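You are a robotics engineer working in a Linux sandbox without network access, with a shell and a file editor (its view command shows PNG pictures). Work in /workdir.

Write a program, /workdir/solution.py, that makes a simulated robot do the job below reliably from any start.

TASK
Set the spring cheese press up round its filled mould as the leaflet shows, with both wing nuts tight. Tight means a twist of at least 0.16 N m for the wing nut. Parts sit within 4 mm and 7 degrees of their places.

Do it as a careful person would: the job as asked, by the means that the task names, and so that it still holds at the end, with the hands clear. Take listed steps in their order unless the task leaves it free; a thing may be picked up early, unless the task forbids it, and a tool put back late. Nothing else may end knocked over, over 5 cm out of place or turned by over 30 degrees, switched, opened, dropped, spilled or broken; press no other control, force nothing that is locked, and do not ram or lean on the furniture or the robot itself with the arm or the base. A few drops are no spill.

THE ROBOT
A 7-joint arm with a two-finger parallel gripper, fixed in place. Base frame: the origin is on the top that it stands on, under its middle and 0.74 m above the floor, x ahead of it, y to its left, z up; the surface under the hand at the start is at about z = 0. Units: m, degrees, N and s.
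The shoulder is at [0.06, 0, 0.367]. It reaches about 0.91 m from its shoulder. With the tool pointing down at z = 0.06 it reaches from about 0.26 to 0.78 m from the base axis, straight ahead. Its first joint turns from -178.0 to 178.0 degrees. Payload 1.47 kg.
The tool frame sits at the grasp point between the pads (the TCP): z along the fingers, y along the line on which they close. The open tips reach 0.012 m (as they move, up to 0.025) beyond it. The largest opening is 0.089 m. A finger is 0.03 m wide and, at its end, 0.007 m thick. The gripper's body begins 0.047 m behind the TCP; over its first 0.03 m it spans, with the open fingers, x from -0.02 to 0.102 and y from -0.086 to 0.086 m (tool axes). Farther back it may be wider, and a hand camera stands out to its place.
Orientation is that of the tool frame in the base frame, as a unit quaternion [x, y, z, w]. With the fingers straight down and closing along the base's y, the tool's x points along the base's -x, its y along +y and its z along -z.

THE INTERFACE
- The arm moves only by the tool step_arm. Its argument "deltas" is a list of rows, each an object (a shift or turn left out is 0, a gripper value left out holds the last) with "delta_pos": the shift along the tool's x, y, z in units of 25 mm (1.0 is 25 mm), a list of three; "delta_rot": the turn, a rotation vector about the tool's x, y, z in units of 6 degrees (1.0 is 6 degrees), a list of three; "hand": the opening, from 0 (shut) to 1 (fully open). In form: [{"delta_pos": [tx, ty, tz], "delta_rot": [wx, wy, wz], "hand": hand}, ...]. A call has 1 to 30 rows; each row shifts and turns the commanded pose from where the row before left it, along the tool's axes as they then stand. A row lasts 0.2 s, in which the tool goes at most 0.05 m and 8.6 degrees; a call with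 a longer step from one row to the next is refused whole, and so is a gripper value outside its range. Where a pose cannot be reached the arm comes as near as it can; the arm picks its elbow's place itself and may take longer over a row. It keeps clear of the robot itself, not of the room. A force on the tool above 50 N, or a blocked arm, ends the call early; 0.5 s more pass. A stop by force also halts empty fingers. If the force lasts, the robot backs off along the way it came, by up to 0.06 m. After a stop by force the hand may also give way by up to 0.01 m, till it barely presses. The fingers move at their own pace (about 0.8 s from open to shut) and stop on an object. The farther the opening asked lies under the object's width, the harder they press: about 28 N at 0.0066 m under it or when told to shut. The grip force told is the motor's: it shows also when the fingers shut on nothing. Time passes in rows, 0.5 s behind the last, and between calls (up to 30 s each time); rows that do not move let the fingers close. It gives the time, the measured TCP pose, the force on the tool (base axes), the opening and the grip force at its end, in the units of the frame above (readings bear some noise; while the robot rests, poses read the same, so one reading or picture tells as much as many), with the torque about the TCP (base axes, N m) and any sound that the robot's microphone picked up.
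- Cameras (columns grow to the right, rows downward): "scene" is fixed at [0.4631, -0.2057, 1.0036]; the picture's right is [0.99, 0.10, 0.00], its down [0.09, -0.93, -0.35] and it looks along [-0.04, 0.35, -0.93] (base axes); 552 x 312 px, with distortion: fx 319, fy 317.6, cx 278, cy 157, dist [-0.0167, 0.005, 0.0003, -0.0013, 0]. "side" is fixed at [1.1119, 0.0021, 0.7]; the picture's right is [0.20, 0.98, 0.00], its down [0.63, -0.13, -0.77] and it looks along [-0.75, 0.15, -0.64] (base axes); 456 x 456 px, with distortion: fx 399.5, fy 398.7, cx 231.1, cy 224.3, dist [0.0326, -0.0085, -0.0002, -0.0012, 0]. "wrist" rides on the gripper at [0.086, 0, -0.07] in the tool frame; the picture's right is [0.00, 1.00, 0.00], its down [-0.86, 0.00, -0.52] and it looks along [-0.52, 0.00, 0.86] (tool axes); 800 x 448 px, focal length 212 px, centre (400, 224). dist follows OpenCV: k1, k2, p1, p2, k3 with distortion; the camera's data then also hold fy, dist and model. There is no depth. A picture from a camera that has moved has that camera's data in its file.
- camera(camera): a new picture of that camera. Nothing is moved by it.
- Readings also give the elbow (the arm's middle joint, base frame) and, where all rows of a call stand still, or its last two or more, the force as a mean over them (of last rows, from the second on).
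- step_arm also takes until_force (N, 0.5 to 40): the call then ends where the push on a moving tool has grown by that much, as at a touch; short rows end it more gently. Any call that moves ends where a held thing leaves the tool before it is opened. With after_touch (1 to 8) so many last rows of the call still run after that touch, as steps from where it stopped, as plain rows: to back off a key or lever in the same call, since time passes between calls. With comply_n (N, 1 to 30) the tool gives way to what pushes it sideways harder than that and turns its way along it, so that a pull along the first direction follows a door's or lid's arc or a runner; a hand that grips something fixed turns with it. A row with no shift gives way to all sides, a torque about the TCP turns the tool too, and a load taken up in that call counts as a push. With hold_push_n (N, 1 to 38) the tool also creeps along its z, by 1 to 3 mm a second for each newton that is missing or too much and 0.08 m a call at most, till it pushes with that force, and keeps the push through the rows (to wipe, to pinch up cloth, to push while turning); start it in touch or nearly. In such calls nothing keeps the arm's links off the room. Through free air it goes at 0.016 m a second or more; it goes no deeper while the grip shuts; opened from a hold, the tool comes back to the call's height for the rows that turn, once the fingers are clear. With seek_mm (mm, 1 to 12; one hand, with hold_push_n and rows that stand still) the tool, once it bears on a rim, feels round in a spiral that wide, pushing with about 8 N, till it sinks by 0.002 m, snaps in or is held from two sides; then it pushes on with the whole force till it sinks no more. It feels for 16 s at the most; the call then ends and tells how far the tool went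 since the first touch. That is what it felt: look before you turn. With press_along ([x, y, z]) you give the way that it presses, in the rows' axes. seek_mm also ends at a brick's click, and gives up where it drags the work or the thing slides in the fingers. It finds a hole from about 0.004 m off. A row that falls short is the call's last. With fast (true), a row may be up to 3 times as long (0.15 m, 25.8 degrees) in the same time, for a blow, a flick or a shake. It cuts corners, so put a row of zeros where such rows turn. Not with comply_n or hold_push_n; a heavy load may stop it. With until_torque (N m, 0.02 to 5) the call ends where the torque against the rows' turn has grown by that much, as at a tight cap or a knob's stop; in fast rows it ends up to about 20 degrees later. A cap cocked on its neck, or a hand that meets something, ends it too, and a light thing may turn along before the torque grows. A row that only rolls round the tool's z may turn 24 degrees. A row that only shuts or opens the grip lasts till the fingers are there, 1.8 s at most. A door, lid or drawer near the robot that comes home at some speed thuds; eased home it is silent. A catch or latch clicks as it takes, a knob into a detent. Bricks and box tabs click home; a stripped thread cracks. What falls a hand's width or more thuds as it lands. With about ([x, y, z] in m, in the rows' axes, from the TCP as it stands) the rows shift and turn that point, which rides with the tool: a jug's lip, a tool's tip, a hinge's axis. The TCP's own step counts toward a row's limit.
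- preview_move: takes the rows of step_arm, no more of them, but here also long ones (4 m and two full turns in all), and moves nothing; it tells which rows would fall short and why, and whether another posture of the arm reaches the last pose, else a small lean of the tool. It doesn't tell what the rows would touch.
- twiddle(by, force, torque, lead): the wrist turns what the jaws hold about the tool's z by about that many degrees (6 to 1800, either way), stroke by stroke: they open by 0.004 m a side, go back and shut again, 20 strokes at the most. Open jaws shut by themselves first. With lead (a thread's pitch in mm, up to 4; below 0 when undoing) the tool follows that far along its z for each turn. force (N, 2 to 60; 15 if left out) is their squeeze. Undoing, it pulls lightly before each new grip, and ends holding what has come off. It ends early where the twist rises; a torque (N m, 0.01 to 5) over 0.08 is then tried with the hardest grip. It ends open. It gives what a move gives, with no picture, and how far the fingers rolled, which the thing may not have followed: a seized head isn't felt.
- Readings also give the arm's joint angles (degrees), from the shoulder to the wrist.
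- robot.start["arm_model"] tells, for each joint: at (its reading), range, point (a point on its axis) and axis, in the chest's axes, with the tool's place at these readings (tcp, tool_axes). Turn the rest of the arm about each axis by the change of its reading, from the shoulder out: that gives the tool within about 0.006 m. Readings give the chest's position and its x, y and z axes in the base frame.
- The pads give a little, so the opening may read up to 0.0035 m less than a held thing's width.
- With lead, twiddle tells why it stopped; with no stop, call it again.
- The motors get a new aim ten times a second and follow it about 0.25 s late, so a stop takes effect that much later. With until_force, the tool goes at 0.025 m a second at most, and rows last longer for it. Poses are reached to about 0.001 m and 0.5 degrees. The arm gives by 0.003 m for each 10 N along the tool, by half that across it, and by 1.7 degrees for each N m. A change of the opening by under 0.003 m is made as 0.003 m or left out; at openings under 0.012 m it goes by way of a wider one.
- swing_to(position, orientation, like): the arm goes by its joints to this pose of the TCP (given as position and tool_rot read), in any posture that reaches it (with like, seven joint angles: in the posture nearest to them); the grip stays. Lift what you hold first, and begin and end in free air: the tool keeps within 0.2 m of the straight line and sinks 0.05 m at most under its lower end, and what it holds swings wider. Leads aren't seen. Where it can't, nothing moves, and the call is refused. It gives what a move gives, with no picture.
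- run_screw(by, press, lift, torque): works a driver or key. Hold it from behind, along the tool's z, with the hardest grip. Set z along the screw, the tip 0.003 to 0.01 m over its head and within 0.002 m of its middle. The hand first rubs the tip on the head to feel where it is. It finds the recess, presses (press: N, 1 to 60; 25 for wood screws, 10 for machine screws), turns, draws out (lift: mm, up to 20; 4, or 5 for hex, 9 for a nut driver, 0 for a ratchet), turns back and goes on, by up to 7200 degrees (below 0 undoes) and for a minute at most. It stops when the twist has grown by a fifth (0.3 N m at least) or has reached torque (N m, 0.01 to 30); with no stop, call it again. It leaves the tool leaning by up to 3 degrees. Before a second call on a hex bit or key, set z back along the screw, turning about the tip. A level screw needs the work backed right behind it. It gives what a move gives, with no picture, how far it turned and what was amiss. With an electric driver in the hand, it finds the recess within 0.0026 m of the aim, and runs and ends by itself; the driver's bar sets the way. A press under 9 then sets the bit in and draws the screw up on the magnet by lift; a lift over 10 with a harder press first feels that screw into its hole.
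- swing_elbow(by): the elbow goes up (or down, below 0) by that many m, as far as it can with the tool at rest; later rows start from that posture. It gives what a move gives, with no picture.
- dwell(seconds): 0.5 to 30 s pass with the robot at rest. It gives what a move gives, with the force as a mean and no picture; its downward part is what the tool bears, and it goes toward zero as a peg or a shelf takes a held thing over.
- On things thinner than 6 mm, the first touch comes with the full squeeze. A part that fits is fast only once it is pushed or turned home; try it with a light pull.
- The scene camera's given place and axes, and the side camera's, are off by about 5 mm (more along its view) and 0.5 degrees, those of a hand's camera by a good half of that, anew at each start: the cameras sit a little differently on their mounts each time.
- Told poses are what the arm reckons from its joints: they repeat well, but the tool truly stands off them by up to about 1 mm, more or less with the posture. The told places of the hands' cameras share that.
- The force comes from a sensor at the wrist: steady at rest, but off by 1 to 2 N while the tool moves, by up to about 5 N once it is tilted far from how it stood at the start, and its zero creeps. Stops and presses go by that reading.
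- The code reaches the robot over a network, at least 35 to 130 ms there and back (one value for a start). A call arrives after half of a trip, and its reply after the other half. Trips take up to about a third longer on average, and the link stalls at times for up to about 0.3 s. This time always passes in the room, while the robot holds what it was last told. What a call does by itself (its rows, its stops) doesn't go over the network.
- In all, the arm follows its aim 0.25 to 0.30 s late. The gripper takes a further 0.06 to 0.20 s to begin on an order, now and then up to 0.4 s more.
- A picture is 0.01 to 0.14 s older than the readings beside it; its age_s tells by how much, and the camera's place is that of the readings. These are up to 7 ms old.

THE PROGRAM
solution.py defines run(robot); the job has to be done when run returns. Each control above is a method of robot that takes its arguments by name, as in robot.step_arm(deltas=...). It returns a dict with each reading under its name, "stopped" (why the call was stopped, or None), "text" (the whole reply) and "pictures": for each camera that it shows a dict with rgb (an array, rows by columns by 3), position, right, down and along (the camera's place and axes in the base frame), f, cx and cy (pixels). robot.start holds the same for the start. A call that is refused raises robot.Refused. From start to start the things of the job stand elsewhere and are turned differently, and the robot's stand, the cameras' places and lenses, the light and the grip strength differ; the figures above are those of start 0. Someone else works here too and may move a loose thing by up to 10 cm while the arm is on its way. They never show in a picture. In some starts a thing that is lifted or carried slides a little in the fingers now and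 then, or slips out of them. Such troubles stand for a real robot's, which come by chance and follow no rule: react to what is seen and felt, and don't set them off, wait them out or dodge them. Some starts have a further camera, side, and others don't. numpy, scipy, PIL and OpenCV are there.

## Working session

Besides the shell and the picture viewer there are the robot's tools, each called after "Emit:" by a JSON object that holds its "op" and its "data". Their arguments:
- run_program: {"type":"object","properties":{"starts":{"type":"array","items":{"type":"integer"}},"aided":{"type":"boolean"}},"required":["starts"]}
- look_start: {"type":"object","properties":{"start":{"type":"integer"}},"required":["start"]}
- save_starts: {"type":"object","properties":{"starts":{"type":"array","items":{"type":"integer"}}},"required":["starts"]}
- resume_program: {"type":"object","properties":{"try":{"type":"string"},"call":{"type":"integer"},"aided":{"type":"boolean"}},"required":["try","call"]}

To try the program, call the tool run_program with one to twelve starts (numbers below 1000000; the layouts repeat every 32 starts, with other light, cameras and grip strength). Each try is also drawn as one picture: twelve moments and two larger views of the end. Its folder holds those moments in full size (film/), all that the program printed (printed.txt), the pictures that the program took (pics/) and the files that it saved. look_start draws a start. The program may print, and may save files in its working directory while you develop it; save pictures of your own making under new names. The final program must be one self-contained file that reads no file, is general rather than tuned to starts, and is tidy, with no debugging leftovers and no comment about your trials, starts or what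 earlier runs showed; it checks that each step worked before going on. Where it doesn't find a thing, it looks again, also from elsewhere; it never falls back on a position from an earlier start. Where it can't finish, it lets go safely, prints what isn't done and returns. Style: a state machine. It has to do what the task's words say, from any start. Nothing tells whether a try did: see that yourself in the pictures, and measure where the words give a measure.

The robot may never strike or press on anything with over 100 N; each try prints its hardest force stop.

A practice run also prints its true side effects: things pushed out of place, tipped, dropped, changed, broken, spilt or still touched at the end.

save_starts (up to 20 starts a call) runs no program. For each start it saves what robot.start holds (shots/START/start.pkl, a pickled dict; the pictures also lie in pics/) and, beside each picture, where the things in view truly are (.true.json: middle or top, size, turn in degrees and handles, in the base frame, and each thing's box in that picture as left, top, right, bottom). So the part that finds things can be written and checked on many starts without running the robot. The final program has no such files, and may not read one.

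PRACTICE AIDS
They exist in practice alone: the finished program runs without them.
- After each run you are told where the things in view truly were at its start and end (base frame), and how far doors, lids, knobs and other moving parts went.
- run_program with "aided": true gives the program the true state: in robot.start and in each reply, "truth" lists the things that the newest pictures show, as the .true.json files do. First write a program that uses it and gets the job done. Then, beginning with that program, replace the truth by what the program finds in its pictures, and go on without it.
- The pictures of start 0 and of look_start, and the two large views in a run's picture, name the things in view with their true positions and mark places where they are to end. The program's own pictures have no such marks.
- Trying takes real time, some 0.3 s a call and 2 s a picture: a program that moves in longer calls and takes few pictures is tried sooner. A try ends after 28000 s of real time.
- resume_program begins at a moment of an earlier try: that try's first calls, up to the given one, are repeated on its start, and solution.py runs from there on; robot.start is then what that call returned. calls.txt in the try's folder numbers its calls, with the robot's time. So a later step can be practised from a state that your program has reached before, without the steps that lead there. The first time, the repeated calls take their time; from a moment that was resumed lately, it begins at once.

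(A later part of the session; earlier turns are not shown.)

View /tmp/sheet.png

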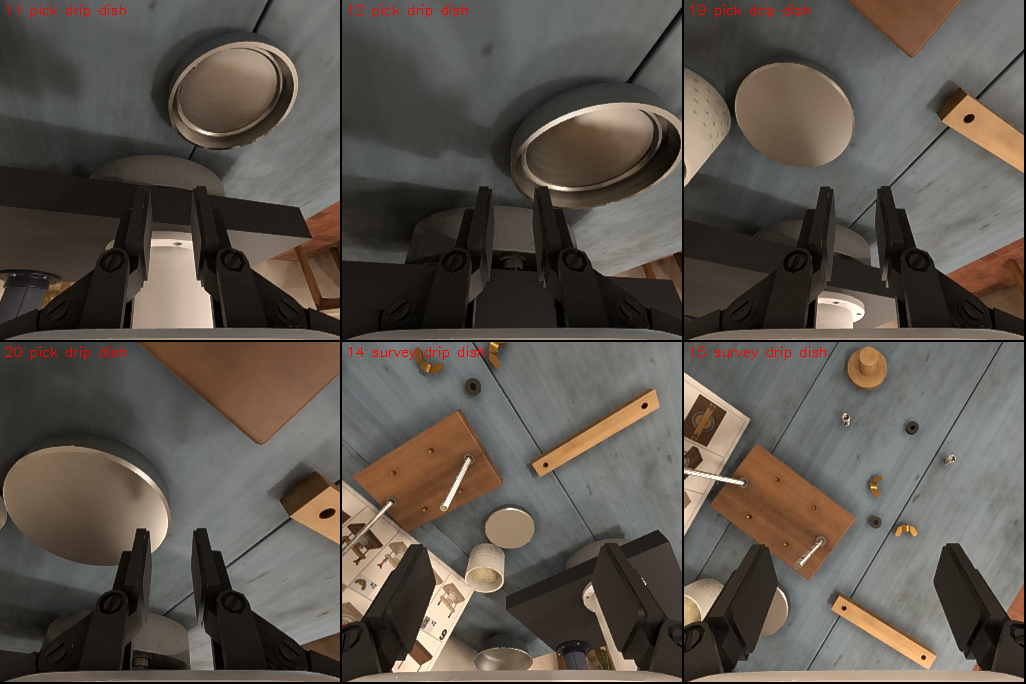

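```bash
cd /workdir && tail -22 runs/031_start141/solution.py | cut -c1-200
```

```text
def run(robot):
    job = Job(robot); arm = job.arm; kin = arm.kin
    def nut():
        r = robot.camera(camera="wrist"); t = min((t for t in r["truth"] if t["name"] == "wing nut"), key=lambda t: t["centre"][2])
        print("   nut", t["centre"], t["yaw"], t["tilt"], t["foot_top_z"]); return t
    def above(t, z=0.08):
        return Pose(np.array(t["centre"]) * FLAT + UP * z, down(t["yaw"] - 90))
    arm.set_jaws(0.054)
    t = dict(centre=[0.587, -0.001, 0.008], yaw=16); p = above(t, 0.3); arm.swing(kin.solve(p), p); arm.move(above(t))
    t = nut()
    def trial(name, depth, opening, squeeze):
        t = nut(); arm.set_jaws(opening); arm.move(above(t, 0.04))
        arm.move(above(t, 0.018), 1.5 * MM, until_force=3); z = arm.pose.p[2]; print(name, depth, "touch at", round(z, 4), "F", arm.force)
        arm.move(above(t, z - depth)); arm.set_jaws(squeeze); print("   closed", arm.width, arm.pose.p, arm.force, arm.stopped)
        low = arm.aim; arm.shift(UP * 0.02); robot.dwell(seconds=4); arm.rest(); print("   lifted", arm.width); nut()
        arm.move(low, 2 * MM, until_force=3); arm.set_jaws(0.054); arm.shift(UP * 0.05)
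    trial("touch", 0, 0.052, 0.030)
    trial("touch", -0.001, 0.052, 0.030)
    t = nut(); arm.set_jaws(0.024); arm.move(above(t, 0.05)); arm.move(above(t, 0.025 + 0.0095), 1.0 * MM, until_force=3); print("level", arm.pose.p, arm.force, arm.stopped)
    arm.shift(UP * 0.008, MM); arm.shift(UP * 0.04); nut(); robot.dwell(seconds=10); nut()
    trial("touch", 0, 0.052, 0.030)
    nut()
```

```bash
cd /workdir && ls && ls src dev && cat build.sh && wc -l src/* solution.py
```

```text
__pycache__
build.sh
dev
pics
runs
shots
solution.py
src
start0
dev:
b1.py
b10.py
b11.py
b12.py
b13.py
b14.py
b15.py
b16.py
b17.py
b18.py
b19.py
b2.py
b20.py
b21.py
b3.py
b4.py
b5.py
b6.py
b7.py
b8.py
b9.py
cal_030_start140.pkl
cal_030_start141.pkl
cal_030_start142.pkl
cal_030_start143.pkl
cal_030_start144.pkl
cal_030_start145.pkl
cal_030_start146.pkl
cal_030_start148.pkl
cal_030_start149.pkl
cal_030_start150.pkl
cal_030_start169.pkl
cal_030_start211.pkl
cal_032_start141.pkl
cal_032_start144.pkl
cal_032_start147.pkl
cal_032_start150.pkl
cal_032_start151.pkl
cal_032_start152.pkl
cal_032_start153.pkl
cal_032_start154.pkl
cal_032_start155.pkl
cal_032_start156.pkl
cal_032_start157.pkl
cal_032_start158.pkl
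coil2.py
common.py
core.py
crop.py
ed.py
h.py
kin.py
layouts.py
mc.py
mount_016_start1.npy
mount_016_start10.npy
mount_016_start6.npy
mount_018_start12.npy
mount_018_start2.npy
mount_018_start21.npy
mount_018_start3.npy
mount_018_start5.npy
mount_018_start7.npy
mount_018_start8.npy
mount_018_start9.npy
mounts.pkl
moved.py
par.sh
par2.sh
rep.py
s0.png
s1.png
sheet.py
show.py
slips.py
summ.py
survclear.py
survclear2.py
t1.py
t10.py
t11.py
t12.py
t13.py
t14.py
t2.py
t3.py
t4.py
t5.py
t6.py
t7.py
t8.py
t9.py
track.py
truth.py
v.png
v2.png
v3.png
vis.py
x_test1.py
x_test2.py

src:
a_geo.py
b_arm.py
c1_shapes.py
c2_view.py
c3_eyes.py
d_job.py
x_debug.py
#!/bin/bash
cd /workdir
ALL="src/a_geo.py src/b_arm.py src/c1_shapes.py src/c2_view.py src/c3_eyes.py src/d_job.py"
case $1 in
 debug) cat $ALL src/x_debug.py > solution.py;;
 final) cat $ALL | grep -v '^ *trace(' > solution.py;;
esac
python3 -m py_compile solution.py
   380 src/a_geo.py
   231 src/b_arm.py
   157 src/c1_shapes.py
   221 src/c2_view.py
   253 src/c3_eyes.py
   442 src/d_job.py
    58 src/x_debug.py
  1742 solution.py
  3484 total
```

```bash
cd /workdir && cat src/d_job*
```

```text
# ---------------------------------------------------------------- the job

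TIGHT = 0.23              # N m, with a margin over the twist that is asked
FIRST_TURN = 120          # degrees, with which a nut takes the thread
STROKE_OPENING = 0.056    # clears the wings
LOOKOUT = 0.33            # a height at which the hand is above everything on the table
# Turn from the base's azimuth, reach, roll and tilt of the hand.
VIEWPOINTS = ((-35, 0.36, -60, 0), (-30, 0.43, 0, 31), (0, 0.46, 0, 31), (30, 0.43, 0, 31), (35, 0.36, 60, 0))


class Job:
    """The state machine. Each state is a method that returns the next state, or None at the end."""
    MOST_SETBACKS = 8        # in one step
    MOST_STATES = 500
    MOST_GRASPS = 8

    def __init__(self, robot):
        self.robot, self.world, self.arm = robot, World(), Arm(robot)
        self.planner, self.eyes = Planner(self.arm.kin, self.world), Eyes(self.arm, self.world)
        self.part = None      # the part being worked on
        self.hold = None      # its pose in the tool frame while it is held
        self.grasp = None     # how it is taken
        self.then = None      # the state that follows the grasp
        self.fitting = None   # how it is put in
        self.setbacks = self.grasps = self.surveys = 0

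    def run(self):
        state, steps = self.look_round, itertools.count()
        while state is not None and self.setbacks < self.MOST_SETBACKS + 3:
            if self.setbacks >= self.MOST_SETBACKS or next(steps) > self.MOST_STATES:
                state = self.finish
            try:
                trace("STATE", state.__name__, self.part and self.part.kind.name)
                state = state()
            except (Setback, self.robot.Refused, ValueError, cv2.error) as trouble:
                trace("SETBACK", trouble)
                print(f"{state.__name__}: {trouble}")
                self.count_setbacks(self.setbacks + 1)
                state = self.recover
        undone = [f"{part.kind.name} not fitted" for part in self.world.steps if not part.fitted] + \
            ["wing nut not tight" for nut in self.world.nuts if not nut.tight]
        print("Not done: " + ", ".join(undone) if undone else "The press is set up, and both wing nuts are tight.")

    def count_setbacks(self, count):
        """With each setback in a step, fainter sightings and other ways are given a turn."""
        self.setbacks, self.planner.variety, self.eyes.strictness = count, count / 2, 0.9 ** count

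    # ------------------------------------------------------------ going places

    def travel(self, goal, q):
        """Takes the hand, with what it holds, to a pose in free air."""
        arm = self.arm
        balls, but = np.vstack([finger_balls(arm.width), PALM_BALLS]), []
        if self.hold is not None:
            points = self.hold(self.part.kind.hull())
            balls, but = np.vstack([balls, np.c_[points, np.zeros(len(points))]]), [self.part]
        (rise, fall), postures = self.planner.route(arm.q, q, balls, but)
        if rise > MM and not arm.shift(UP * rise) and self.hold is not None:
            self.check_hold()
        for posture in postures[:-1]:
            arm.swing(posture)
        arm.swing(postures[-1], goal.shifted(UP * fall))
        if fall > MM:
            self.go(goal)

    def go(self, goal, pace=0.03, **options):
        if not self.arm.move(goal, pace, **options):
            raise Setback(self.arm.stopped or "the hand did not get there")

    def go_above(self, option):
        self.travel(option.pose.shifted(UP * option.rise), option.above)

    def look_from(self, options):
        """A list with the view from the best of the options; it is empty if none of them is within reach."""
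        option = self.planner.best(options)
        if option is None:
            return []
        self.go_above(option)
        return [self.eyes.look()]

    # ------------------------------------------------------------ holding

    def squeezed(self):
        """The opening that is asked of the jaws for a firm grip."""
        return max(0.0, self.grasp.width - self.grasp.give - 0.012)

    def holding(self):
        return self.hold is not None and self.arm.width > self.squeezed() + MM

    def check_hold(self):
        if not self.holding() or not self.grasp.grips(self.arm.width):
            raise Setback(f"the {self.part.kind.name} has slipped")

    def let_go(self, opening, rise, slide_out=0.0):
        self.part.pose, self.hold = self.arm.pose @ self.hold, None
        self.arm.set_jaws(opening)
        if slide_out:
            self.arm.shift(-self.arm.aim.R[:, 2] * slide_out, 4 * MM)
        self.arm.shift(UP * rise)

    def best_fitting(self, hold):
        part, seat = self.part, self.world.seat(self.part)
        options = self.planner.placings(part, hold, seat, (0, 180) if part.kind is BAR else range(0, 360, 15))
        if part.kind is NUT:    # the wrist alone has to start the thread
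            options = [option for option in options
                       if option.pose.lean > 165 and wrap(self.arm.kin.azimuth(seat.p) - option.pose.yaw) < 155 - FIRST_TURN]
        for option in options:
            option.cost = 2 * abs(option.pose.R[:, 1] @ seat.R[:, 1]) if part.rod else 0
        nested = [other for other in self.world.steps if other.kind is MOULD and part.kind is FOLLOWER]
        return self.planner.best(options, but=[part] + nested)

    def best_setting_down(self, attitudes):
        """Where and how to put the held part on a bare spot of the table, in one of the given (axes, cost)."""
        kind, world, kin = self.part.kind, self.world, self.arm.kin
        spots, margins = world.bare_spots[:, :3], world.bare_spots[:, 3]
        room = np.minimum(world.room(np.c_[spots, 0 * margins][:, None], [self.part]), margins) - kind.length / 2
        costs = [abs(apart(spot, kin.shoulder) - 0.52) / 0.05 + apart(spot, world.base.pose.p) / 0.1 for spot in spots] + \
            np.maximum(0, 0.14 - room) / 0.02
        good = [index for index in np.argsort(costs) if room[index] > 0.02 and kin.azimuth(spots[index]) < LAST_AZIMUTH]
        options = [Option(resting(kind, spots[index], spin(yaw) @ R) @ self.hold.inverse(),
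                          min(self.grasp.width + 0.012, FULL_OPENING), costs[index] + cost)
                   for index in good[:12] for R, cost in attitudes for yaw in range(0, 360, 30)]
        return self.planner.best(options, but=[self.part])

    def set_down(self, attitudes, slide_out=0.0):
        option = self.best_setting_down(attitudes) or self.grasp    # else it goes back to where it was taken
        self.go_above(option)
        if self.arm.move(option.pose.shifted(UP * 0.025), until_force=8):
            self.arm.move(option.pose.shifted(-UP * MM), 2 * MM, until_force=3)
        self.let_go(option.opening, option.rise, slide_out)

    def over_seat(self, height):
        """The tool pose, headed as it is now, that holds the part upright over its seat at a height."""
        seat, now = self.world.seat(self.part), self.arm.aim @ self.hold
        yaw = now.yaw + wrap(seat.yaw - now.yaw, 180) if self.part.kind is BAR else now.yaw
        return Pose(seat.p * FLAT + UP * height, spin(yaw)) @ self.hold.inverse()

    def held_height(self):
        return (self.arm.pose @ self.hold).p[2]

    # ------------------------------------------------------------ states: finding

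    def look_round(self):
        """Finds the base and the leaflet, from above everything and close to the robot."""
        arm, kin, world = self.arm, self.arm.kin, self.world
        arm.set_jaws(FULL_OPENING)
        arm.shift(UP * max(0, LOOKOUT - arm.pose.p[2]))
        views, start = [self.eyes.look()], kin.azimuth(arm.pose.p)
        middle, roll = np.clip(start, -25, 25) + (0, 15, -15)[self.setbacks % 3], np.copysign(155, arm.q[6])
        if arm.q[1] > 0 and abs(arm.q[2]) > np.radians(45):    # with the elbow out sideways, the hand would sag on its way
            arm.swing(kin.stand_upper_arm(arm.q))
        for turn in (-45, 0, 45)[::1 if start < middle else -1]:
            pose = Pose(kin.around(middle + turn, 0.38, LOOKOUT), down(middle + turn - roll))
            q = kin.solve(pose)
            if q is not None:
                arm.swing(q, pose)
                views.append(self.eyes.look())
        self.eyes.get_bearings(views)
        trace("  FOUND", world)
        for part in (world.base, world.leaflet):
            if part.pose is None:
                raise Setback(f"the {part.kind.name} is not in sight")
        return self.survey

    def survey(self):
        """Looks over the table from several places round the base, other ones each time."""
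        arm, kin = self.arm, self.arm.kin
        arm.set_jaws(FULL_OPENING)
        views, middle = [self.eyes.look()], kin.azimuth(self.world.base.pose.p)
        aside = (0, 1, -1)[self.surveys % 3]
        self.surveys += 1
        for turn, reach, roll, tilt in VIEWPOINTS[::1 if kin.azimuth(arm.pose.p) < middle else -1]:
            azimuth = min(middle + turn + 12 * aside, LAST_AZIMUTH)
            pose = Pose(kin.around(azimuth, reach, 0.31), down(azimuth + roll + 25 * aside, tilt))
            views += self.look_from([Option(pose, FULL_OPENING, rise=0)])
        self.eyes.search(views)
        return self.choose

    def choose(self):
        """Takes up the first step of the leaflet that is not done."""
        world = self.world
        todo = [part for part in world.steps if not part.fitted]
        if not todo:
            return self.tighten
        self.part = todo[0]
        if any(part.pose is None for part in todo) and self.surveys < 3:
            return self.survey
        if self.part.pose is None:
            raise Setback(f"the {self.part.kind.name} is not in sight")
        return self.plan

    # ------------------------------------------------------------ states: fetching

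    def plan(self):
        """Chooses the grasp: one that fits the part, else one that stands it up, else one that moves it somewhere better."""
        part, planner = self.part, self.planner
        self.grasps += 1
        if self.grasps > self.MOST_GRASPS:
            self.grasps = 0
            raise Setback(f"the {part.kind.name} cannot be taken the right way")
        if part.upright:
            self.then = self.carry
            self.grasp = planner.best(planner.grasps(part), part,
                                      suits=lambda option: self.best_fitting(option.pose.inverse() @ part.pose))
        else:
            self.then = self.stand_up
            self.grasp = planner.best(planner.righting_grasps(part), part)
        if self.grasp is None:
            self.then = self.relocate
            self.grasp = planner.best(planner.grasps(part), part)
        if self.grasp is None:
            raise Setback(f"there is no room to take the {part.kind.name}")
        return self.pick

    def pick(self):
        arm, part, grasp = self.arm, self.part, self.grasp
        arm.set_jaws(grasp.opening)
        self.go_above(grasp)
        pose = grasp.pose
        for rise in (max(0.03, part.kind.height - part.kind.tips_at + 0.012), 0):
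            before = part.pose
            self.eyes.find(part, self.eyes.look())
            turn = 0 if part.kind.is_round and part.upright else wrap(part.pose.yaw - before.yaw)
            if apart(before.p, part.pose.p) > 8 * MM or abs(turn) > 12 or abs(before.lean - part.pose.lean) > 30:
                return self.plan
            pose = pose.turned(spin(turn), before.p).shifted((part.pose.p - before.p) * FLAT)
            self.go(pose.shifted(UP * rise), until_force=8)
        if part.kind is NUT and not part.upright:    # a wing may lie on the table, so the tips go right down to it
            arm.move(pose.shifted(-UP * 5 * MM), 1.5 * MM, until_force=3)
        arm.set_jaws(self.squeezed())
        if not grasp.grips(arm.width):
            arm.set_jaws(grasp.opening)
            raise Setback(f"the jaws missed the {part.kind.name}")
        self.hold = arm.pose.inverse() @ part.pose
        if part.on_table:
            part.at_press = None
        self.go(arm.aim.shifted(UP * 0.025), 0.015)
        overhang = 0.02 - gaps([STAND_PLATE], part.pose(part.kind.hull())).min()
        if overhang > 0:
            self.go(arm.aim.shifted(level(heading(part.pose.p - [*STAND_PLATE[:2], 0])) * 1.4 * overhang))
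        self.check_hold()
        return self.then

    def relocate(self):
        self.set_down([(self.part.pose.R, 0)])
        self.eyes.find(self.part, self.eyes.look())
        return self.plan

    def stand_up(self):
        """Tips the lying part most of the way onto its underside; its weight does the rest."""
        part = self.part
        leans = (90,) if part.pose.lean > 105 else {BAR: (40, 45), SPRING: (0, 5, 10), NUT: (15, 20, 25)}[part.kind]
        self.set_down([(tipped(part.pose.yaw, lean), lean / 3) for lean in leans], 0.02 * (part.kind is BAR))
        if part.pose.lean < 60:
            part.pose = Pose(part.pose.p * FLAT, spin(part.pose.yaw))
        self.eyes.find(part, self.eyes.look())
        return self.plan

    def carry(self):
        self.fitting = self.best_fitting(self.hold)
        if self.fitting is None:
            raise Setback(f"there is no room to fit the {self.part.kind.name}")
        self.go_above(self.fitting)
        return self.align

    # ------------------------------------------------------------ states: fitting

    def align(self):
        """Sees the base and the held part in one picture, and brings the part over its seat."""
        base = self.world.base
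        for height in (0.015, 0.004):
            self.check_hold()
            view, before = self.eyes.look(), base.pose
            self.hold = self.eyes.in_hand(self.part, self.hold, view)
            self.eyes.find(base, view)
            if apart(before.p, base.pose.p) > 8 * MM or abs(wrap(base.pose.yaw - before.yaw)) > 5:
                return self.carry
            if (self.arm.pose @ self.hold).lean > 20:
                raise Setback(f"the {self.part.kind.name} has turned in the fingers")
            self.go(self.over_seat(self.part.kind.mouth + height), until_force=8)
            self.part.at_press = self.arm.pose @ self.hold
        return self.enter

    def enter(self):
        """Lowers the held part through the mouth of its seat, feeling round for the way in if it catches."""
        arm, kind = self.arm, self.part.kind
        inside = max(kind.mouth - 6 * MM, kind.seat)
        ahead = heading(np.cross(UP, arm.pose.R[:, 1]))
        probes = [(0, 0)] + [(radius, angle) for radius, count in ((1.3, 6), (2.6, 10), (3.9, 14)) for angle in np.arange(count) * 360 / count]
        for radius, angle in sorted(probes, key=lambda probe: probe[0] * (2 - abs(level(probe[1])[0]))):
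            self.check_hold()
            aside = level(ahead + angle) * radius * MM
            arm.move(self.over_seat(kind.mouth + 3 * MM).shifted(aside))
            arm.move(self.over_seat(inside - MM).shifted(aside), MM, until_force=7)
            trace("LOWER", radius, angle, (arm.pose @ self.hold).p, arm.force)
            if self.held_height() < inside + 2 * MM:
                return self.start_thread if kind is NUT else self.lower
            arm.shift(UP * 4 * MM)
        raise Setback(f"the {kind.name} does not go in")

    def lower(self):
        """Takes the part down to its seat and lets go; on the rods it may slide the rest of the way."""
        arm, seat = self.arm, self.part.kind.seat
        for _ in range(3):
            if self.held_height() > seat + 8 * MM:
                arm.shift(UP * (seat + 6 * MM - self.held_height()), 5 * MM, until_force=10)
            if seat + 2 * MM < self.held_height() < seat + 8 * MM:
                arm.shift(UP * (seat - MM - self.held_height()), 1.5 * MM, until_force=4)
        self.let_go(self.fitting.opening, self.fitting.rise)
        return self.check_fit

    def start_thread(self):
        self.arm.twist(FIRST_TURN, (self.arm.pose @ self.hold).p, pace=12, hold_push_n=4)
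        self.let_go(STROKE_OPENING, 0.04)
        return self.check_fit

    def check_fit(self):
        self.part.at_press = self.part.pose
        return self.note_fit if self.eyes.on_seat(self.part, self.eyes.look()) else self.inspect

    def inspect(self):
        """Looks for the part on the press, from several sides. If it is there but not in its place, it is taken again."""
        part, seat, views = self.part, self.world.seat(self.part), []
        self.arm.set_jaws(FULL_OPENING)
        for side in self.planner.random.uniform(0, 120) + np.array([0, 120, 240]):
            part.pose = part.at_press
            poses = [(Pose(seat.p * FLAT + UP * (ROD_TOP + 0.045), down(side + turn, tilt)), (abs(turn) + abs(tilt)) / 20)
                     for turn in (0, -30, 30) for tilt in (0, -20, 20)]
            for view in self.look_from([Option(pose, FULL_OPENING, cost, rise=0) for pose, cost in poses]):
                if self.eyes.on_seat(part, view):
                    return self.note_fit
                views.append(view)
        if views and self.eyes.find_on_press(part, [part.at_press, seat], views):
            return self.note_fit if self.world.seated(part) else self.plan
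        return self.survey

    def note_fit(self):
        self.part.fitted, self.grasps = True, 0
        self.count_setbacks(0)
        return self.choose

    # ------------------------------------------------------------ states: tightening

    def tighten(self):
        """Runs the nuts down by turns, so that the cross bar stays level."""
        loose = [nut for nut in self.world.nuts if not nut.tight]
        if not loose:
            return self.finish
        self.part = min(loose, key=lambda nut: nut.turned)
        if self.part.turned > 20 * 360:
            raise Setback("the wing nut does not get tight")
        return self.run_down

    def run_down(self):
        """Turns a nut by its boss, about half a turn at a stroke, till it meets the collar."""
        arm, nut = self.arm, self.part
        azimuth = arm.kin.azimuth(self.world.seat(nut).p)

        def grip(yaw):
            height = nut.pose.p[2] + 4 * MM + tip_reach(NUT.width)
            return Pose(self.world.seat(nut).p * FLAT + UP * height, down(yaw + wrap(nut.pose.yaw - yaw, 180)))

        option = Option(grip(azimuth + 45), STROKE_OPENING, rise=0.04)
        if self.planner.posture(option) == np.inf:
            raise Setback("the wing nut is out of reach")
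        arm.set_jaws(STROKE_OPENING)
        self.go_above(option)
        nut.at_press = nut.pose
        if not self.eyes.on_seat(nut, self.eyes.look()):
            nut.pose = nut.at_press
            if self.setbacks > 1:
                nut.fitted = False
                raise Setback("the wing nut is not seen on its rod")
        self.go(grip(option.pose.yaw), until_force=6)
        axis = arm.aim.p * FLAT
        for stroke in range(4):
            if stroke:
                arm.twist(-180, axis)
            arm.set_jaws(0)
            if abs(arm.width - NUT.width) > 3 * MM:
                arm.set_jaws(STROKE_OPENING)
                raise Setback("the jaws missed the wing nut")
            start = wrap(arm.aim.yaw - azimuth)
            free = arm.twist(start + 90, axis, pace=12, until_torque=0.1)
            nut.tight = not free and self.snug(axis)
            turned = start - wrap(arm.pose.yaw - azimuth)
            trace("STROKE", nut.rod, arm.torque, arm.force, arm.width, nut.tight, round(turned))
            nut.pose, nut.turned = Pose(nut.pose.p - UP * PITCH * turned / 360, spin(arm.pose.yaw)), nut.turned + turned
            axis = axis + arm.force * FLAT * 0.03 * MM
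            arm.set_jaws(STROKE_OPENING)
            if not free:
                break
        arm.shift(UP * 0.04)
        return self.tighten

    def snug(self, axis):
        """Turns on in small steps, in which the pads come to bear on the wings. Returns whether the nut is tight."""
        for _ in range(22):
            self.arm.twist(2.5, axis)
            trace("SNUG", self.arm.torque, self.arm.force, self.arm.width)
            if self.arm.torque[2] > TIGHT:
                return True
        return False

    # ------------------------------------------------------------ states: trouble and the end

    def get_clear(self):
        """Lifts the hand off whatever it is at."""
        arm = self.arm
        arm.rest()
        if not self.holding():
            self.hold = None
        top = ROD_TOP if gaps(self.world.base.solids(), arm.pose.p) < 0.25 else 0.08
        arm.aim = arm.pose
        arm.shift(UP * np.clip(top + 0.07 - arm.pose.p[2], 0, 0.25), 0.015)

    def recover(self):
        if self.world.base.pose is not None:
            self.get_clear()
        if self.hold is not None:
            if self.setbacks == 1 and self.then == self.carry:
                return self.carry
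            self.set_down([(self.part.pose.R, 0)])
            self.part.at_press = None
        if self.world.base.pose is None or self.world.leaflet.pose is None:
            return self.look_round
        lost_at_press = self.part and self.part.at_press and not self.part.fitted
        return self.inspect if lost_at_press else self.survey

    def finish(self):
        """Leaves the hand empty and clear of the press."""
        if self.world.base.pose is not None:
            self.get_clear()
        if self.hold is not None:
            self.set_down([(self.part.pose.R, 0)])
        self.arm.shift(UP * max(0, 0.32 - self.arm.pose.p[2]))


def run(robot):
    Job(robot).run()
```

```bash
cd /workdir && cat src/a_geo.py
```

```text
"""Sets a spring cheese press up round its mould and tightens both wing nuts.

Every part is found with the hand's camera, by fitting a model of its shape to the pictures. Grasps and arm
postures are chosen against a model of the obstacles. A state machine (Job) works through the leaflet's steps,
checks each one, and fetches a part again if it was moved or has slipped.
"""
import itertools
from dataclasses import dataclass, field

import cv2
import numpy as np
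from scipy import ndimage, optimize, spatial
from scipy.spatial.transform import Rotation

MM = 1e-3
UP = np.array([0.0, 0.0, 1.0])
FLAT = np.array([1.0, 1.0, 0.0])


class Setback(Exception):
    """A step did not work; it may be tried again."""


# ---------------------------------------------------------------- geometry

def rot(vector):
    return cv2.Rodrigues(np.asarray(vector, float))[0]


def rotvec(R):
    return Rotation.from_matrix(R).as_rotvec()


def spin(degrees):
    return rot(UP * np.radians(degrees))


def tipped(yaw, lean):
    """Axes whose x heads for yaw and whose z leans from the upright by lean."""
    return spin(yaw) @ rot([np.radians(lean), 0, 0])


def level(degrees):
    return spin(degrees)[:, 0]


def heading(vector):
    return np.degrees(np.arctan2(vector[1], vector[0]))


def wrap(degrees, period=360):
    return (degrees + period / 2) % period - period / 2


def apart(a, b):
    return float(np.hypot(a[0] - b[0], a[1] - b[1]))


def down(yaw, tilt=0):
    """Tool axes: x heads for yaw, and the fingers lean from straight down toward x by tilt."""
    return spin(yaw) @ np.diag([1.0, -1.0, -1.0]) @ rot([0, np.radians(tilt), 0])


@dataclass
class Pose:
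    p: np.ndarray
    R: np.ndarray = field(default_factory=lambda: np.eye(3))

    def __matmul__(self, other):
        return Pose(self(other.p), self.R @ other.R)

    def __call__(self, points):
        return np.asarray(points) @ self.R.T + self.p

    def inverse(self):
        return Pose(-self.p @ self.R, self.R.T)

    def shifted(self, shift):
        return Pose(self.p + shift, self.R)

    def turned(self, turn, about):
        return Pose(about + turn @ (self.p - about), turn @ self.R)

    @property
    def yaw(self):
        return heading(self.R[:, 0])

    @property
    def lean(self):
        return np.degrees(np.arccos(np.clip(self.R[2, 2], -1, 1)))


# ---------------------------------------------------------------- the press

@dataclass(frozen=True)
class Kind:
    """A part's size. Its frame lies in the middle of its underside, with z up and x along its length."""
    name: str
    length: float
    width: float
    height: float
    held_width: float = 0    # of the place where the jaws take it
    opening: float = 0       # of the jaws on their way to it
    tips_at: float = 0       # height of the finger tips on it
    mouth: float = 0         # height at which it meets what it is fitted to
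    seat: float = 0          # height of its underside in the finished press
    leans: tuple = (0,)      # with which it can rest on the table

    @property
    def is_round(self):
        return self.length == self.width

    def hull(self):
        """Points round the part's bottom, its shoulder and its top."""
        if self.is_round:
            angles = np.linspace(0, 2 * np.pi, 16, endpoint=False)
            outline = np.c_[np.cos(angles), np.sin(angles)] * self.width / 2
        else:
            outline = np.array([(x * self.length, y * self.width) for x in np.linspace(-0.5, 0.5, 11) for y in (-0.5, 0.5)])
        top = outline * {FOLLOWER: 2 * KNOB_RADIUS / self.width, NUT: (1, 0.25)}.get(self, 1)
        rings = ((outline, 0), (outline, min(SHOULDER, self.height)), (top, self.height))
        return np.vstack([np.insert(points, 2, height, axis=1) for points, height in rings])


BASE = Kind("base", 0.230, 0.144, 0.032)
DISH = Kind("drip dish", 0.108, 0.108, 0.020, 0.005, 0.024, 0.009, 0.042, 0.032)
MOULD = Kind("mould", 0.084, 0.084, 0.072, 0.084, 0.089, 0.040, 0.041, 0.035)
FOLLOWER = Kind("follower", 0.076, 0.076, 0.044, 0.034, 0.052, 0.024, 0.107, 0.081)
BAR = Kind("cross bar", 0.216, 0.030, 0.018, 0.030, 0.048, 0.005, 0.193, 0.125, (0, 90))
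SPRING = Kind("spring", 0.015, 0.015, 0.028, 0.015, 0.032, 0.006, 0.193, 0.143, (0, 90))
COLLAR = Kind("collar", 0.024, 0.024, 0.009, 0.024, 0.040, 0.0015, 0.193, 0.171)
NUT = Kind("wing nut", 0.042, 0.016, 0.021, 0.016, 0.034, 0.003, 0.193, 0.188, (0, 90, 121))
LEAFLET = Kind("leaflet", 0.420, 0.193, 0.265)

ROD_AT, ROD_RADIUS, ROD_TOP = 0.088, 0.004, 0.193
PEG_AT = 0.043
PITCH = 1.25 * MM
KNOB_RADIUS = 0.017
SHOULDER = 0.012          # height of the follower's disc, and of a nut's boss
LEAFLET_RUN = 0.165


def resting(kind, spot, R):
    """The pose, with the given axes, of a part that touches the table and has its middle over a spot."""
    return Pose((spot - R[:, 2] * kind.height / 2) * FLAT - UP * (kind.hull() @ R[2]).min(), R)


def ways_to_rest(kind, spot):
    """Poses that a small part may have at a spot, in steps of 45 degrees."""
    return [resting(kind, spot, tipped(yaw, lean)) for lean in kind.leans
            for yaw in range(0, (45 if kind.is_round else 180) if lean == 0 else (180 if kind.is_round else 360), 45)]


@dataclass(eq=False)
class Part:
    kind: Kind
    pose: Pose = None
    rod: int = 0             # -1 or 1 for a part that goes on one rod
    at_press: Pose = None    # where it last was, once it has been brought to the press
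    fitted: bool = False
    tight: bool = False
    turned: float = 0        # degrees by which a nut has been run down

    @property
    def upright(self):
        return self.pose.lean < 20

    @property
    def middle(self):
        return self.pose(UP * self.kind.height / 2)

    @property
    def on_table(self):
        return self.middle[2] < max(self.kind.height, 0.02)

    def at_rest(self):
        """The nearest pose in which the part rests on the table."""
        lean = min(self.kind.leans, key=lambda lean: abs(lean - self.pose.lean))
        return resting(self.kind, self.middle, tipped(heading(self.pose.R[:, 2]) + 90 if lean else self.pose.yaw, lean))

    def solids(self):
        kind, pose = self.kind, self.pose
        top = pose(kind.hull())[:, 2].max()
        if not self.upright:
            return [slab(Pose(self.middle, pose.R), kind.length + 4 * MM, kind.height + 4 * MM, top)]
        if kind is BASE:
            return [slab(pose, kind.length, kind.width, top)] + \
                [post(pose([side * ROD_AT, 0, 0]), ROD_RADIUS, ROD_TOP) for side in (-1, 1)] + \
                [post(pose([x * PEG_AT, y * PEG_AT, 0]), 0.003, 0.041) for x in (-1, 1) for y in (-1, 1)]
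        if kind is FOLLOWER:
            return [post(pose.p, kind.width / 2, pose.p[2] + SHOULDER), post(pose.p, KNOB_RADIUS, top)]
        return [post(pose.p, kind.width / 2, top) if kind.is_round else slab(pose, kind.length, kind.width, top)]


# ---------------------------------------------------------------- obstacles

def post(at, radius, top):
    return at[0], at[1], 0, 0, 0, radius, top


def slab(pose, length, width, top):
    return pose.p[0], pose.p[1], np.radians(pose.yaw), length / 2, width / 2, 0, top


STAND_PLATE = slab(Pose(np.array([0.003, 0.045, 0])), 0.266, 0.340, 0.100)
STAND_POST = post((-0.09, 0.17), 0.045, 1.0)
ARM_FOOT = post((0.06, 0), 0.065, 0.45)
LINK_OBSTACLES = (STAND_PLATE, post((-0.09, 0.17), 0.005, 1.0))    # the robot itself gives the post its berth
LAST_AZIMUTH = 85         # the forearm is clear of the post up to here


def gaps(solids, points):
    """Distance of each point from the nearest solid. A solid is a rounded box that rises from the table."""
    x, y, yaw, a, b, radius, top = np.array(solids).T
    dx, dy = points[..., :1] - x, points[..., 1:2] - y
    u = np.abs(dx * np.cos(yaw) + dy * np.sin(yaw)) - a
    v = np.abs(dy * np.cos(yaw) - dx * np.sin(yaw)) - b
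    beside = np.hypot(np.maximum(u, 0), np.maximum(v, 0)) + np.minimum(np.maximum(u, v), 0) - radius
    above = points[..., 2:] - top
    outside = np.hypot(np.maximum(beside, 0), np.maximum(above, 0))
    return (outside + np.minimum(np.maximum(beside, above), 0)).min(-1)


class World:
    """Where things are believed to be."""

    def __init__(self):
        self.base, self.leaflet = Part(BASE), Part(LEAFLET)
        self.steps = [Part(kind) for kind in (DISH, MOULD, FOLLOWER, BAR)] + \
            [Part(kind, rod=rod) for kind in (SPRING, COLLAR, NUT) for rod in (1, -1)]
        self.mould, self.nuts = self.steps[1], self.steps[-2:]
        self.bare_spots = np.zeros((0, 4))    # places on the table, each with the radius that is clear of unknown things

    def known(self, but=()):
        return [part for part in [self.base] + self.steps if part.pose is not None and part not in but]

    def seat(self, part):
        if part.kind is FOLLOWER and self.mould.fitted:
            return self.mould.pose @ Pose(UP * (FOLLOWER.seat - MOULD.seat))
        return self.base.pose @ Pose(np.array([part.rod * ROD_AT, 0, part.kind.seat]))

    def seated(self, part):
        """Whether a part is in its place; a nut may be anywhere on its way down the thread."""
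        seat = self.seat(part)
        above = part.pose.p[2] - seat.p[2]
        return apart(part.pose.p, seat.p) < 3.3 * MM and part.pose.lean < 6 and (-13 if part.kind is NUT else -4) * MM < above < 4 * MM

    def place(self, part, pose):
        """Notes a part's pose; what is fitted to the base goes with it."""
        if part is self.base and part.pose is not None:
            for other in self.steps:
                if other.fitted:
                    other.pose = pose @ part.pose.inverse() @ other.pose
        part.pose = pose

    def backdrop(self):
        """The wall behind the leaflet, and the back corners of the table with their crockery."""
        pose = self.leaflet.pose
        if pose is None:
            return []
        return [slab(pose @ Pose(np.array([0, 0.62, 0])), 3, 1, 2)] + \
            [slab(pose @ Pose(np.array([side * 0.7, 0, 0])), 0.4, 0.24, 0.2) for side in (-1, 1)]

    def room(self, balls, but=(), fixed=(STAND_PLATE, STAND_POST, ARM_FOOT)):
        """The least distance of balls (..., n, 4) from everything on the table."""
        points = balls[..., :3]
        gap = gaps([solid for part in self.known(but) for solid in part.solids()] + self.backdrop() + list(fixed), points)
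        pose = self.leaflet.pose
        if pose is not None:
            slope = np.array([0, -LEAFLET.height, LEAFLET_RUN]) / np.hypot(LEAFLET.height, LEAFLET_RUN)
            face = (pose.inverse()(points) + [0, LEAFLET.width / 2, 0]) @ slope
            card = gaps([slab(pose, LEAFLET.length, LEAFLET.width, LEAFLET.height)], points)
            gap = np.minimum(gap, np.maximum(card, face))
        return (gap - balls[..., 3]).min(-1)


# ---------------------------------------------------------------- the robot's shape

FULL_OPENING = 0.089
PAD_HALF = 0.015


def tip_reach(opening):
    return np.interp(opening, [0, 0.022, 0.045, 0.067, 0.089], [0.0242, 0.025, 0.0233, 0.019, 0.012])


def finger_balls(opening):
    tip, pad = tip_reach(opening), opening / 2
    rows = [(0.0115, pad + 0.0035, tip - 0.0035, 0.0035), (0.010, pad + 0.005, tip - 0.015, 0.005),
            (0.009, pad + 0.007, tip - 0.030, 0.007), (0.007, pad + 0.011, tip - 0.046, 0.011),
            (0.006, pad + 0.026, tip - 0.061, 0.013), (0.006, 0.046 + 0.31 * opening, -0.068, 0.014)]
    return np.array([(i * x, side * y, z, r) for x, y, z, r in rows for i in (-1, 0, 1) for side in (-1, 1)])


PALM_BALLS = np.array(
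    [(x, y, -0.055, 0.008) for x in (-0.013, 0, 0.013) for y in np.linspace(-0.042, 0.042, 7)] +
    [(0, y, z, r) for y in (-0.026, 0, 0.026) for z, r in ((-0.078, 0.028), (-0.100, 0.031))] +
    [(0, y, -0.128, 0.039) for y in (-0.015, 0.015)] +
    [(0, 0, z, 0.046) for z in np.linspace(-0.16, -0.26, 5)] +
    [(-0.040, y, z, 0.018) for y in (-0.010, 0.010) for z in (-0.098, -0.122)] +
    [(0.086, 0, -0.072, 0.021), (0.066, 0, -0.092, 0.011), (0.048, 0, -0.108, 0.011),
     (0, 0.048, -0.162, 0.014)])


def carried(balls, pose):
    return np.c_[pose(balls[:, :3]), balls[:, 3]]


class Kinematics:
    """The arm's chain of joints; angles are in radians."""
    TURN_SCALE = 0.3

    def __init__(self, start):
        model, chest = start["arm_model"], np.array(start["chest position"])
        self.at, self.limits = np.radians(model["at"]), np.radians(model["range"])
        self.points = np.array(model["point"]) + chest
        self.axes = np.array(model["axis"]) / np.linalg.norm(model["axis"], axis=1)[:, None]
        self.tool = Pose(np.array(model["tcp"]) + chest, Rotation.from_matrix(np.transpose(model["tool_axes"])).as_matrix())
        self.shoulder = self.points[1]

    def azimuth(self, point):
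        return heading(point - self.shoulder)

    def around(self, azimuth, radius, height):
        return self.shoulder * FLAT + radius * level(azimuth) + UP * height

    def chain(self, q):
        link, points, axes = Pose(np.zeros(3)), [], []
        for point, axis, change in zip(self.points, self.axes, q - self.at):
            points.append(link(point))
            axes.append(link.R @ axis)
            turn = rot(axis * change)
            link = link @ Pose(point - turn @ point, turn)
        return link @ self.tool, np.array(points), np.array(axes)

    def forward(self, q):
        return self.chain(q)[0]

    def link_balls(self, q):
        _, points, axes = self.chain(q)
        elbow, wrist = points[3], points[5]
        balls = [(*(wrist - axes[4] * back), 0.055) for back in (0.06, 0.12, 0.18, 0.24, 0.30)]
        balls += [(*(wrist + axes[5] * side - axes[4] * back), 0.05) for side in (-0.05, 0, 0.05) for back in (0, 0.06)]
        return np.array(balls + [(*elbow, 0.085)])

    def toward(self, q, pose, weights=1.0):
        """One least-motion step toward a pose: new joints, the error before it, and the Jacobian."""
        now, points, axes = self.chain(q)
        error = np.r_[pose.p - now.p, self.TURN_SCALE * rotvec(pose.R @ now.R.T)]
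        J = np.vstack([np.cross(axes, now.p - points).T, self.TURN_SCALE * axes.T]) * weights
        step = weights * (J.T @ np.linalg.solve(J @ J.T + 2e-5 * np.eye(6), error))
        step *= min(1, 0.4 / (np.abs(step).max() + 1e-9))
        low, high = np.minimum(self.limits[:, 0] + 0.06, q), np.maximum(self.limits[:, 1] - 0.06, q)
        return np.clip(q + step, low, high), np.linalg.norm(error), J

    def solve(self, pose, elbow=0):
        """Joints that reach the pose with the third joint at elbow degrees, or None."""
        azimuth = self.azimuth(pose.p)
        roll = wrap(azimuth - heading(np.cross(UP, pose.R[:, 1])))
        q = np.radians(np.clip([azimuth - 0.8 * elbow, 25, elbow, 115, 0, 40, roll], -170, 170))
        for _ in range(40):
            q, error, _ = self.toward(q, pose, np.array([1, 1, 0, 1, 0.5, 1, 1]))
            if error < 0.3 * MM:
                return q
        return None

    def glide(self, q, shift):
        """Joints after a straight shift as the robot makes it (None if out of reach), and how freely it goes."""
        start, freedom = self.forward(q), 1.0
        for part in np.linspace(0, 1, 2 + int(np.linalg.norm(shift) / 0.02)):
            for _ in range(3):
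                q, error, J = self.toward(q, start.shifted(shift * part))
            if error > MM:
                return None, 0
            freedom = min(freedom, np.linalg.svd(J, compute_uv=False)[-1])
        return q, freedom

    def stand_upper_arm(self, q):
        """A posture near q in which the upper arm is upright and the tool points down."""
        return np.array([np.radians(self.azimuth(self.forward(q).p)) - q[2], 0, q[2], q[3], 0, np.pi - q[3], q[6]])
```

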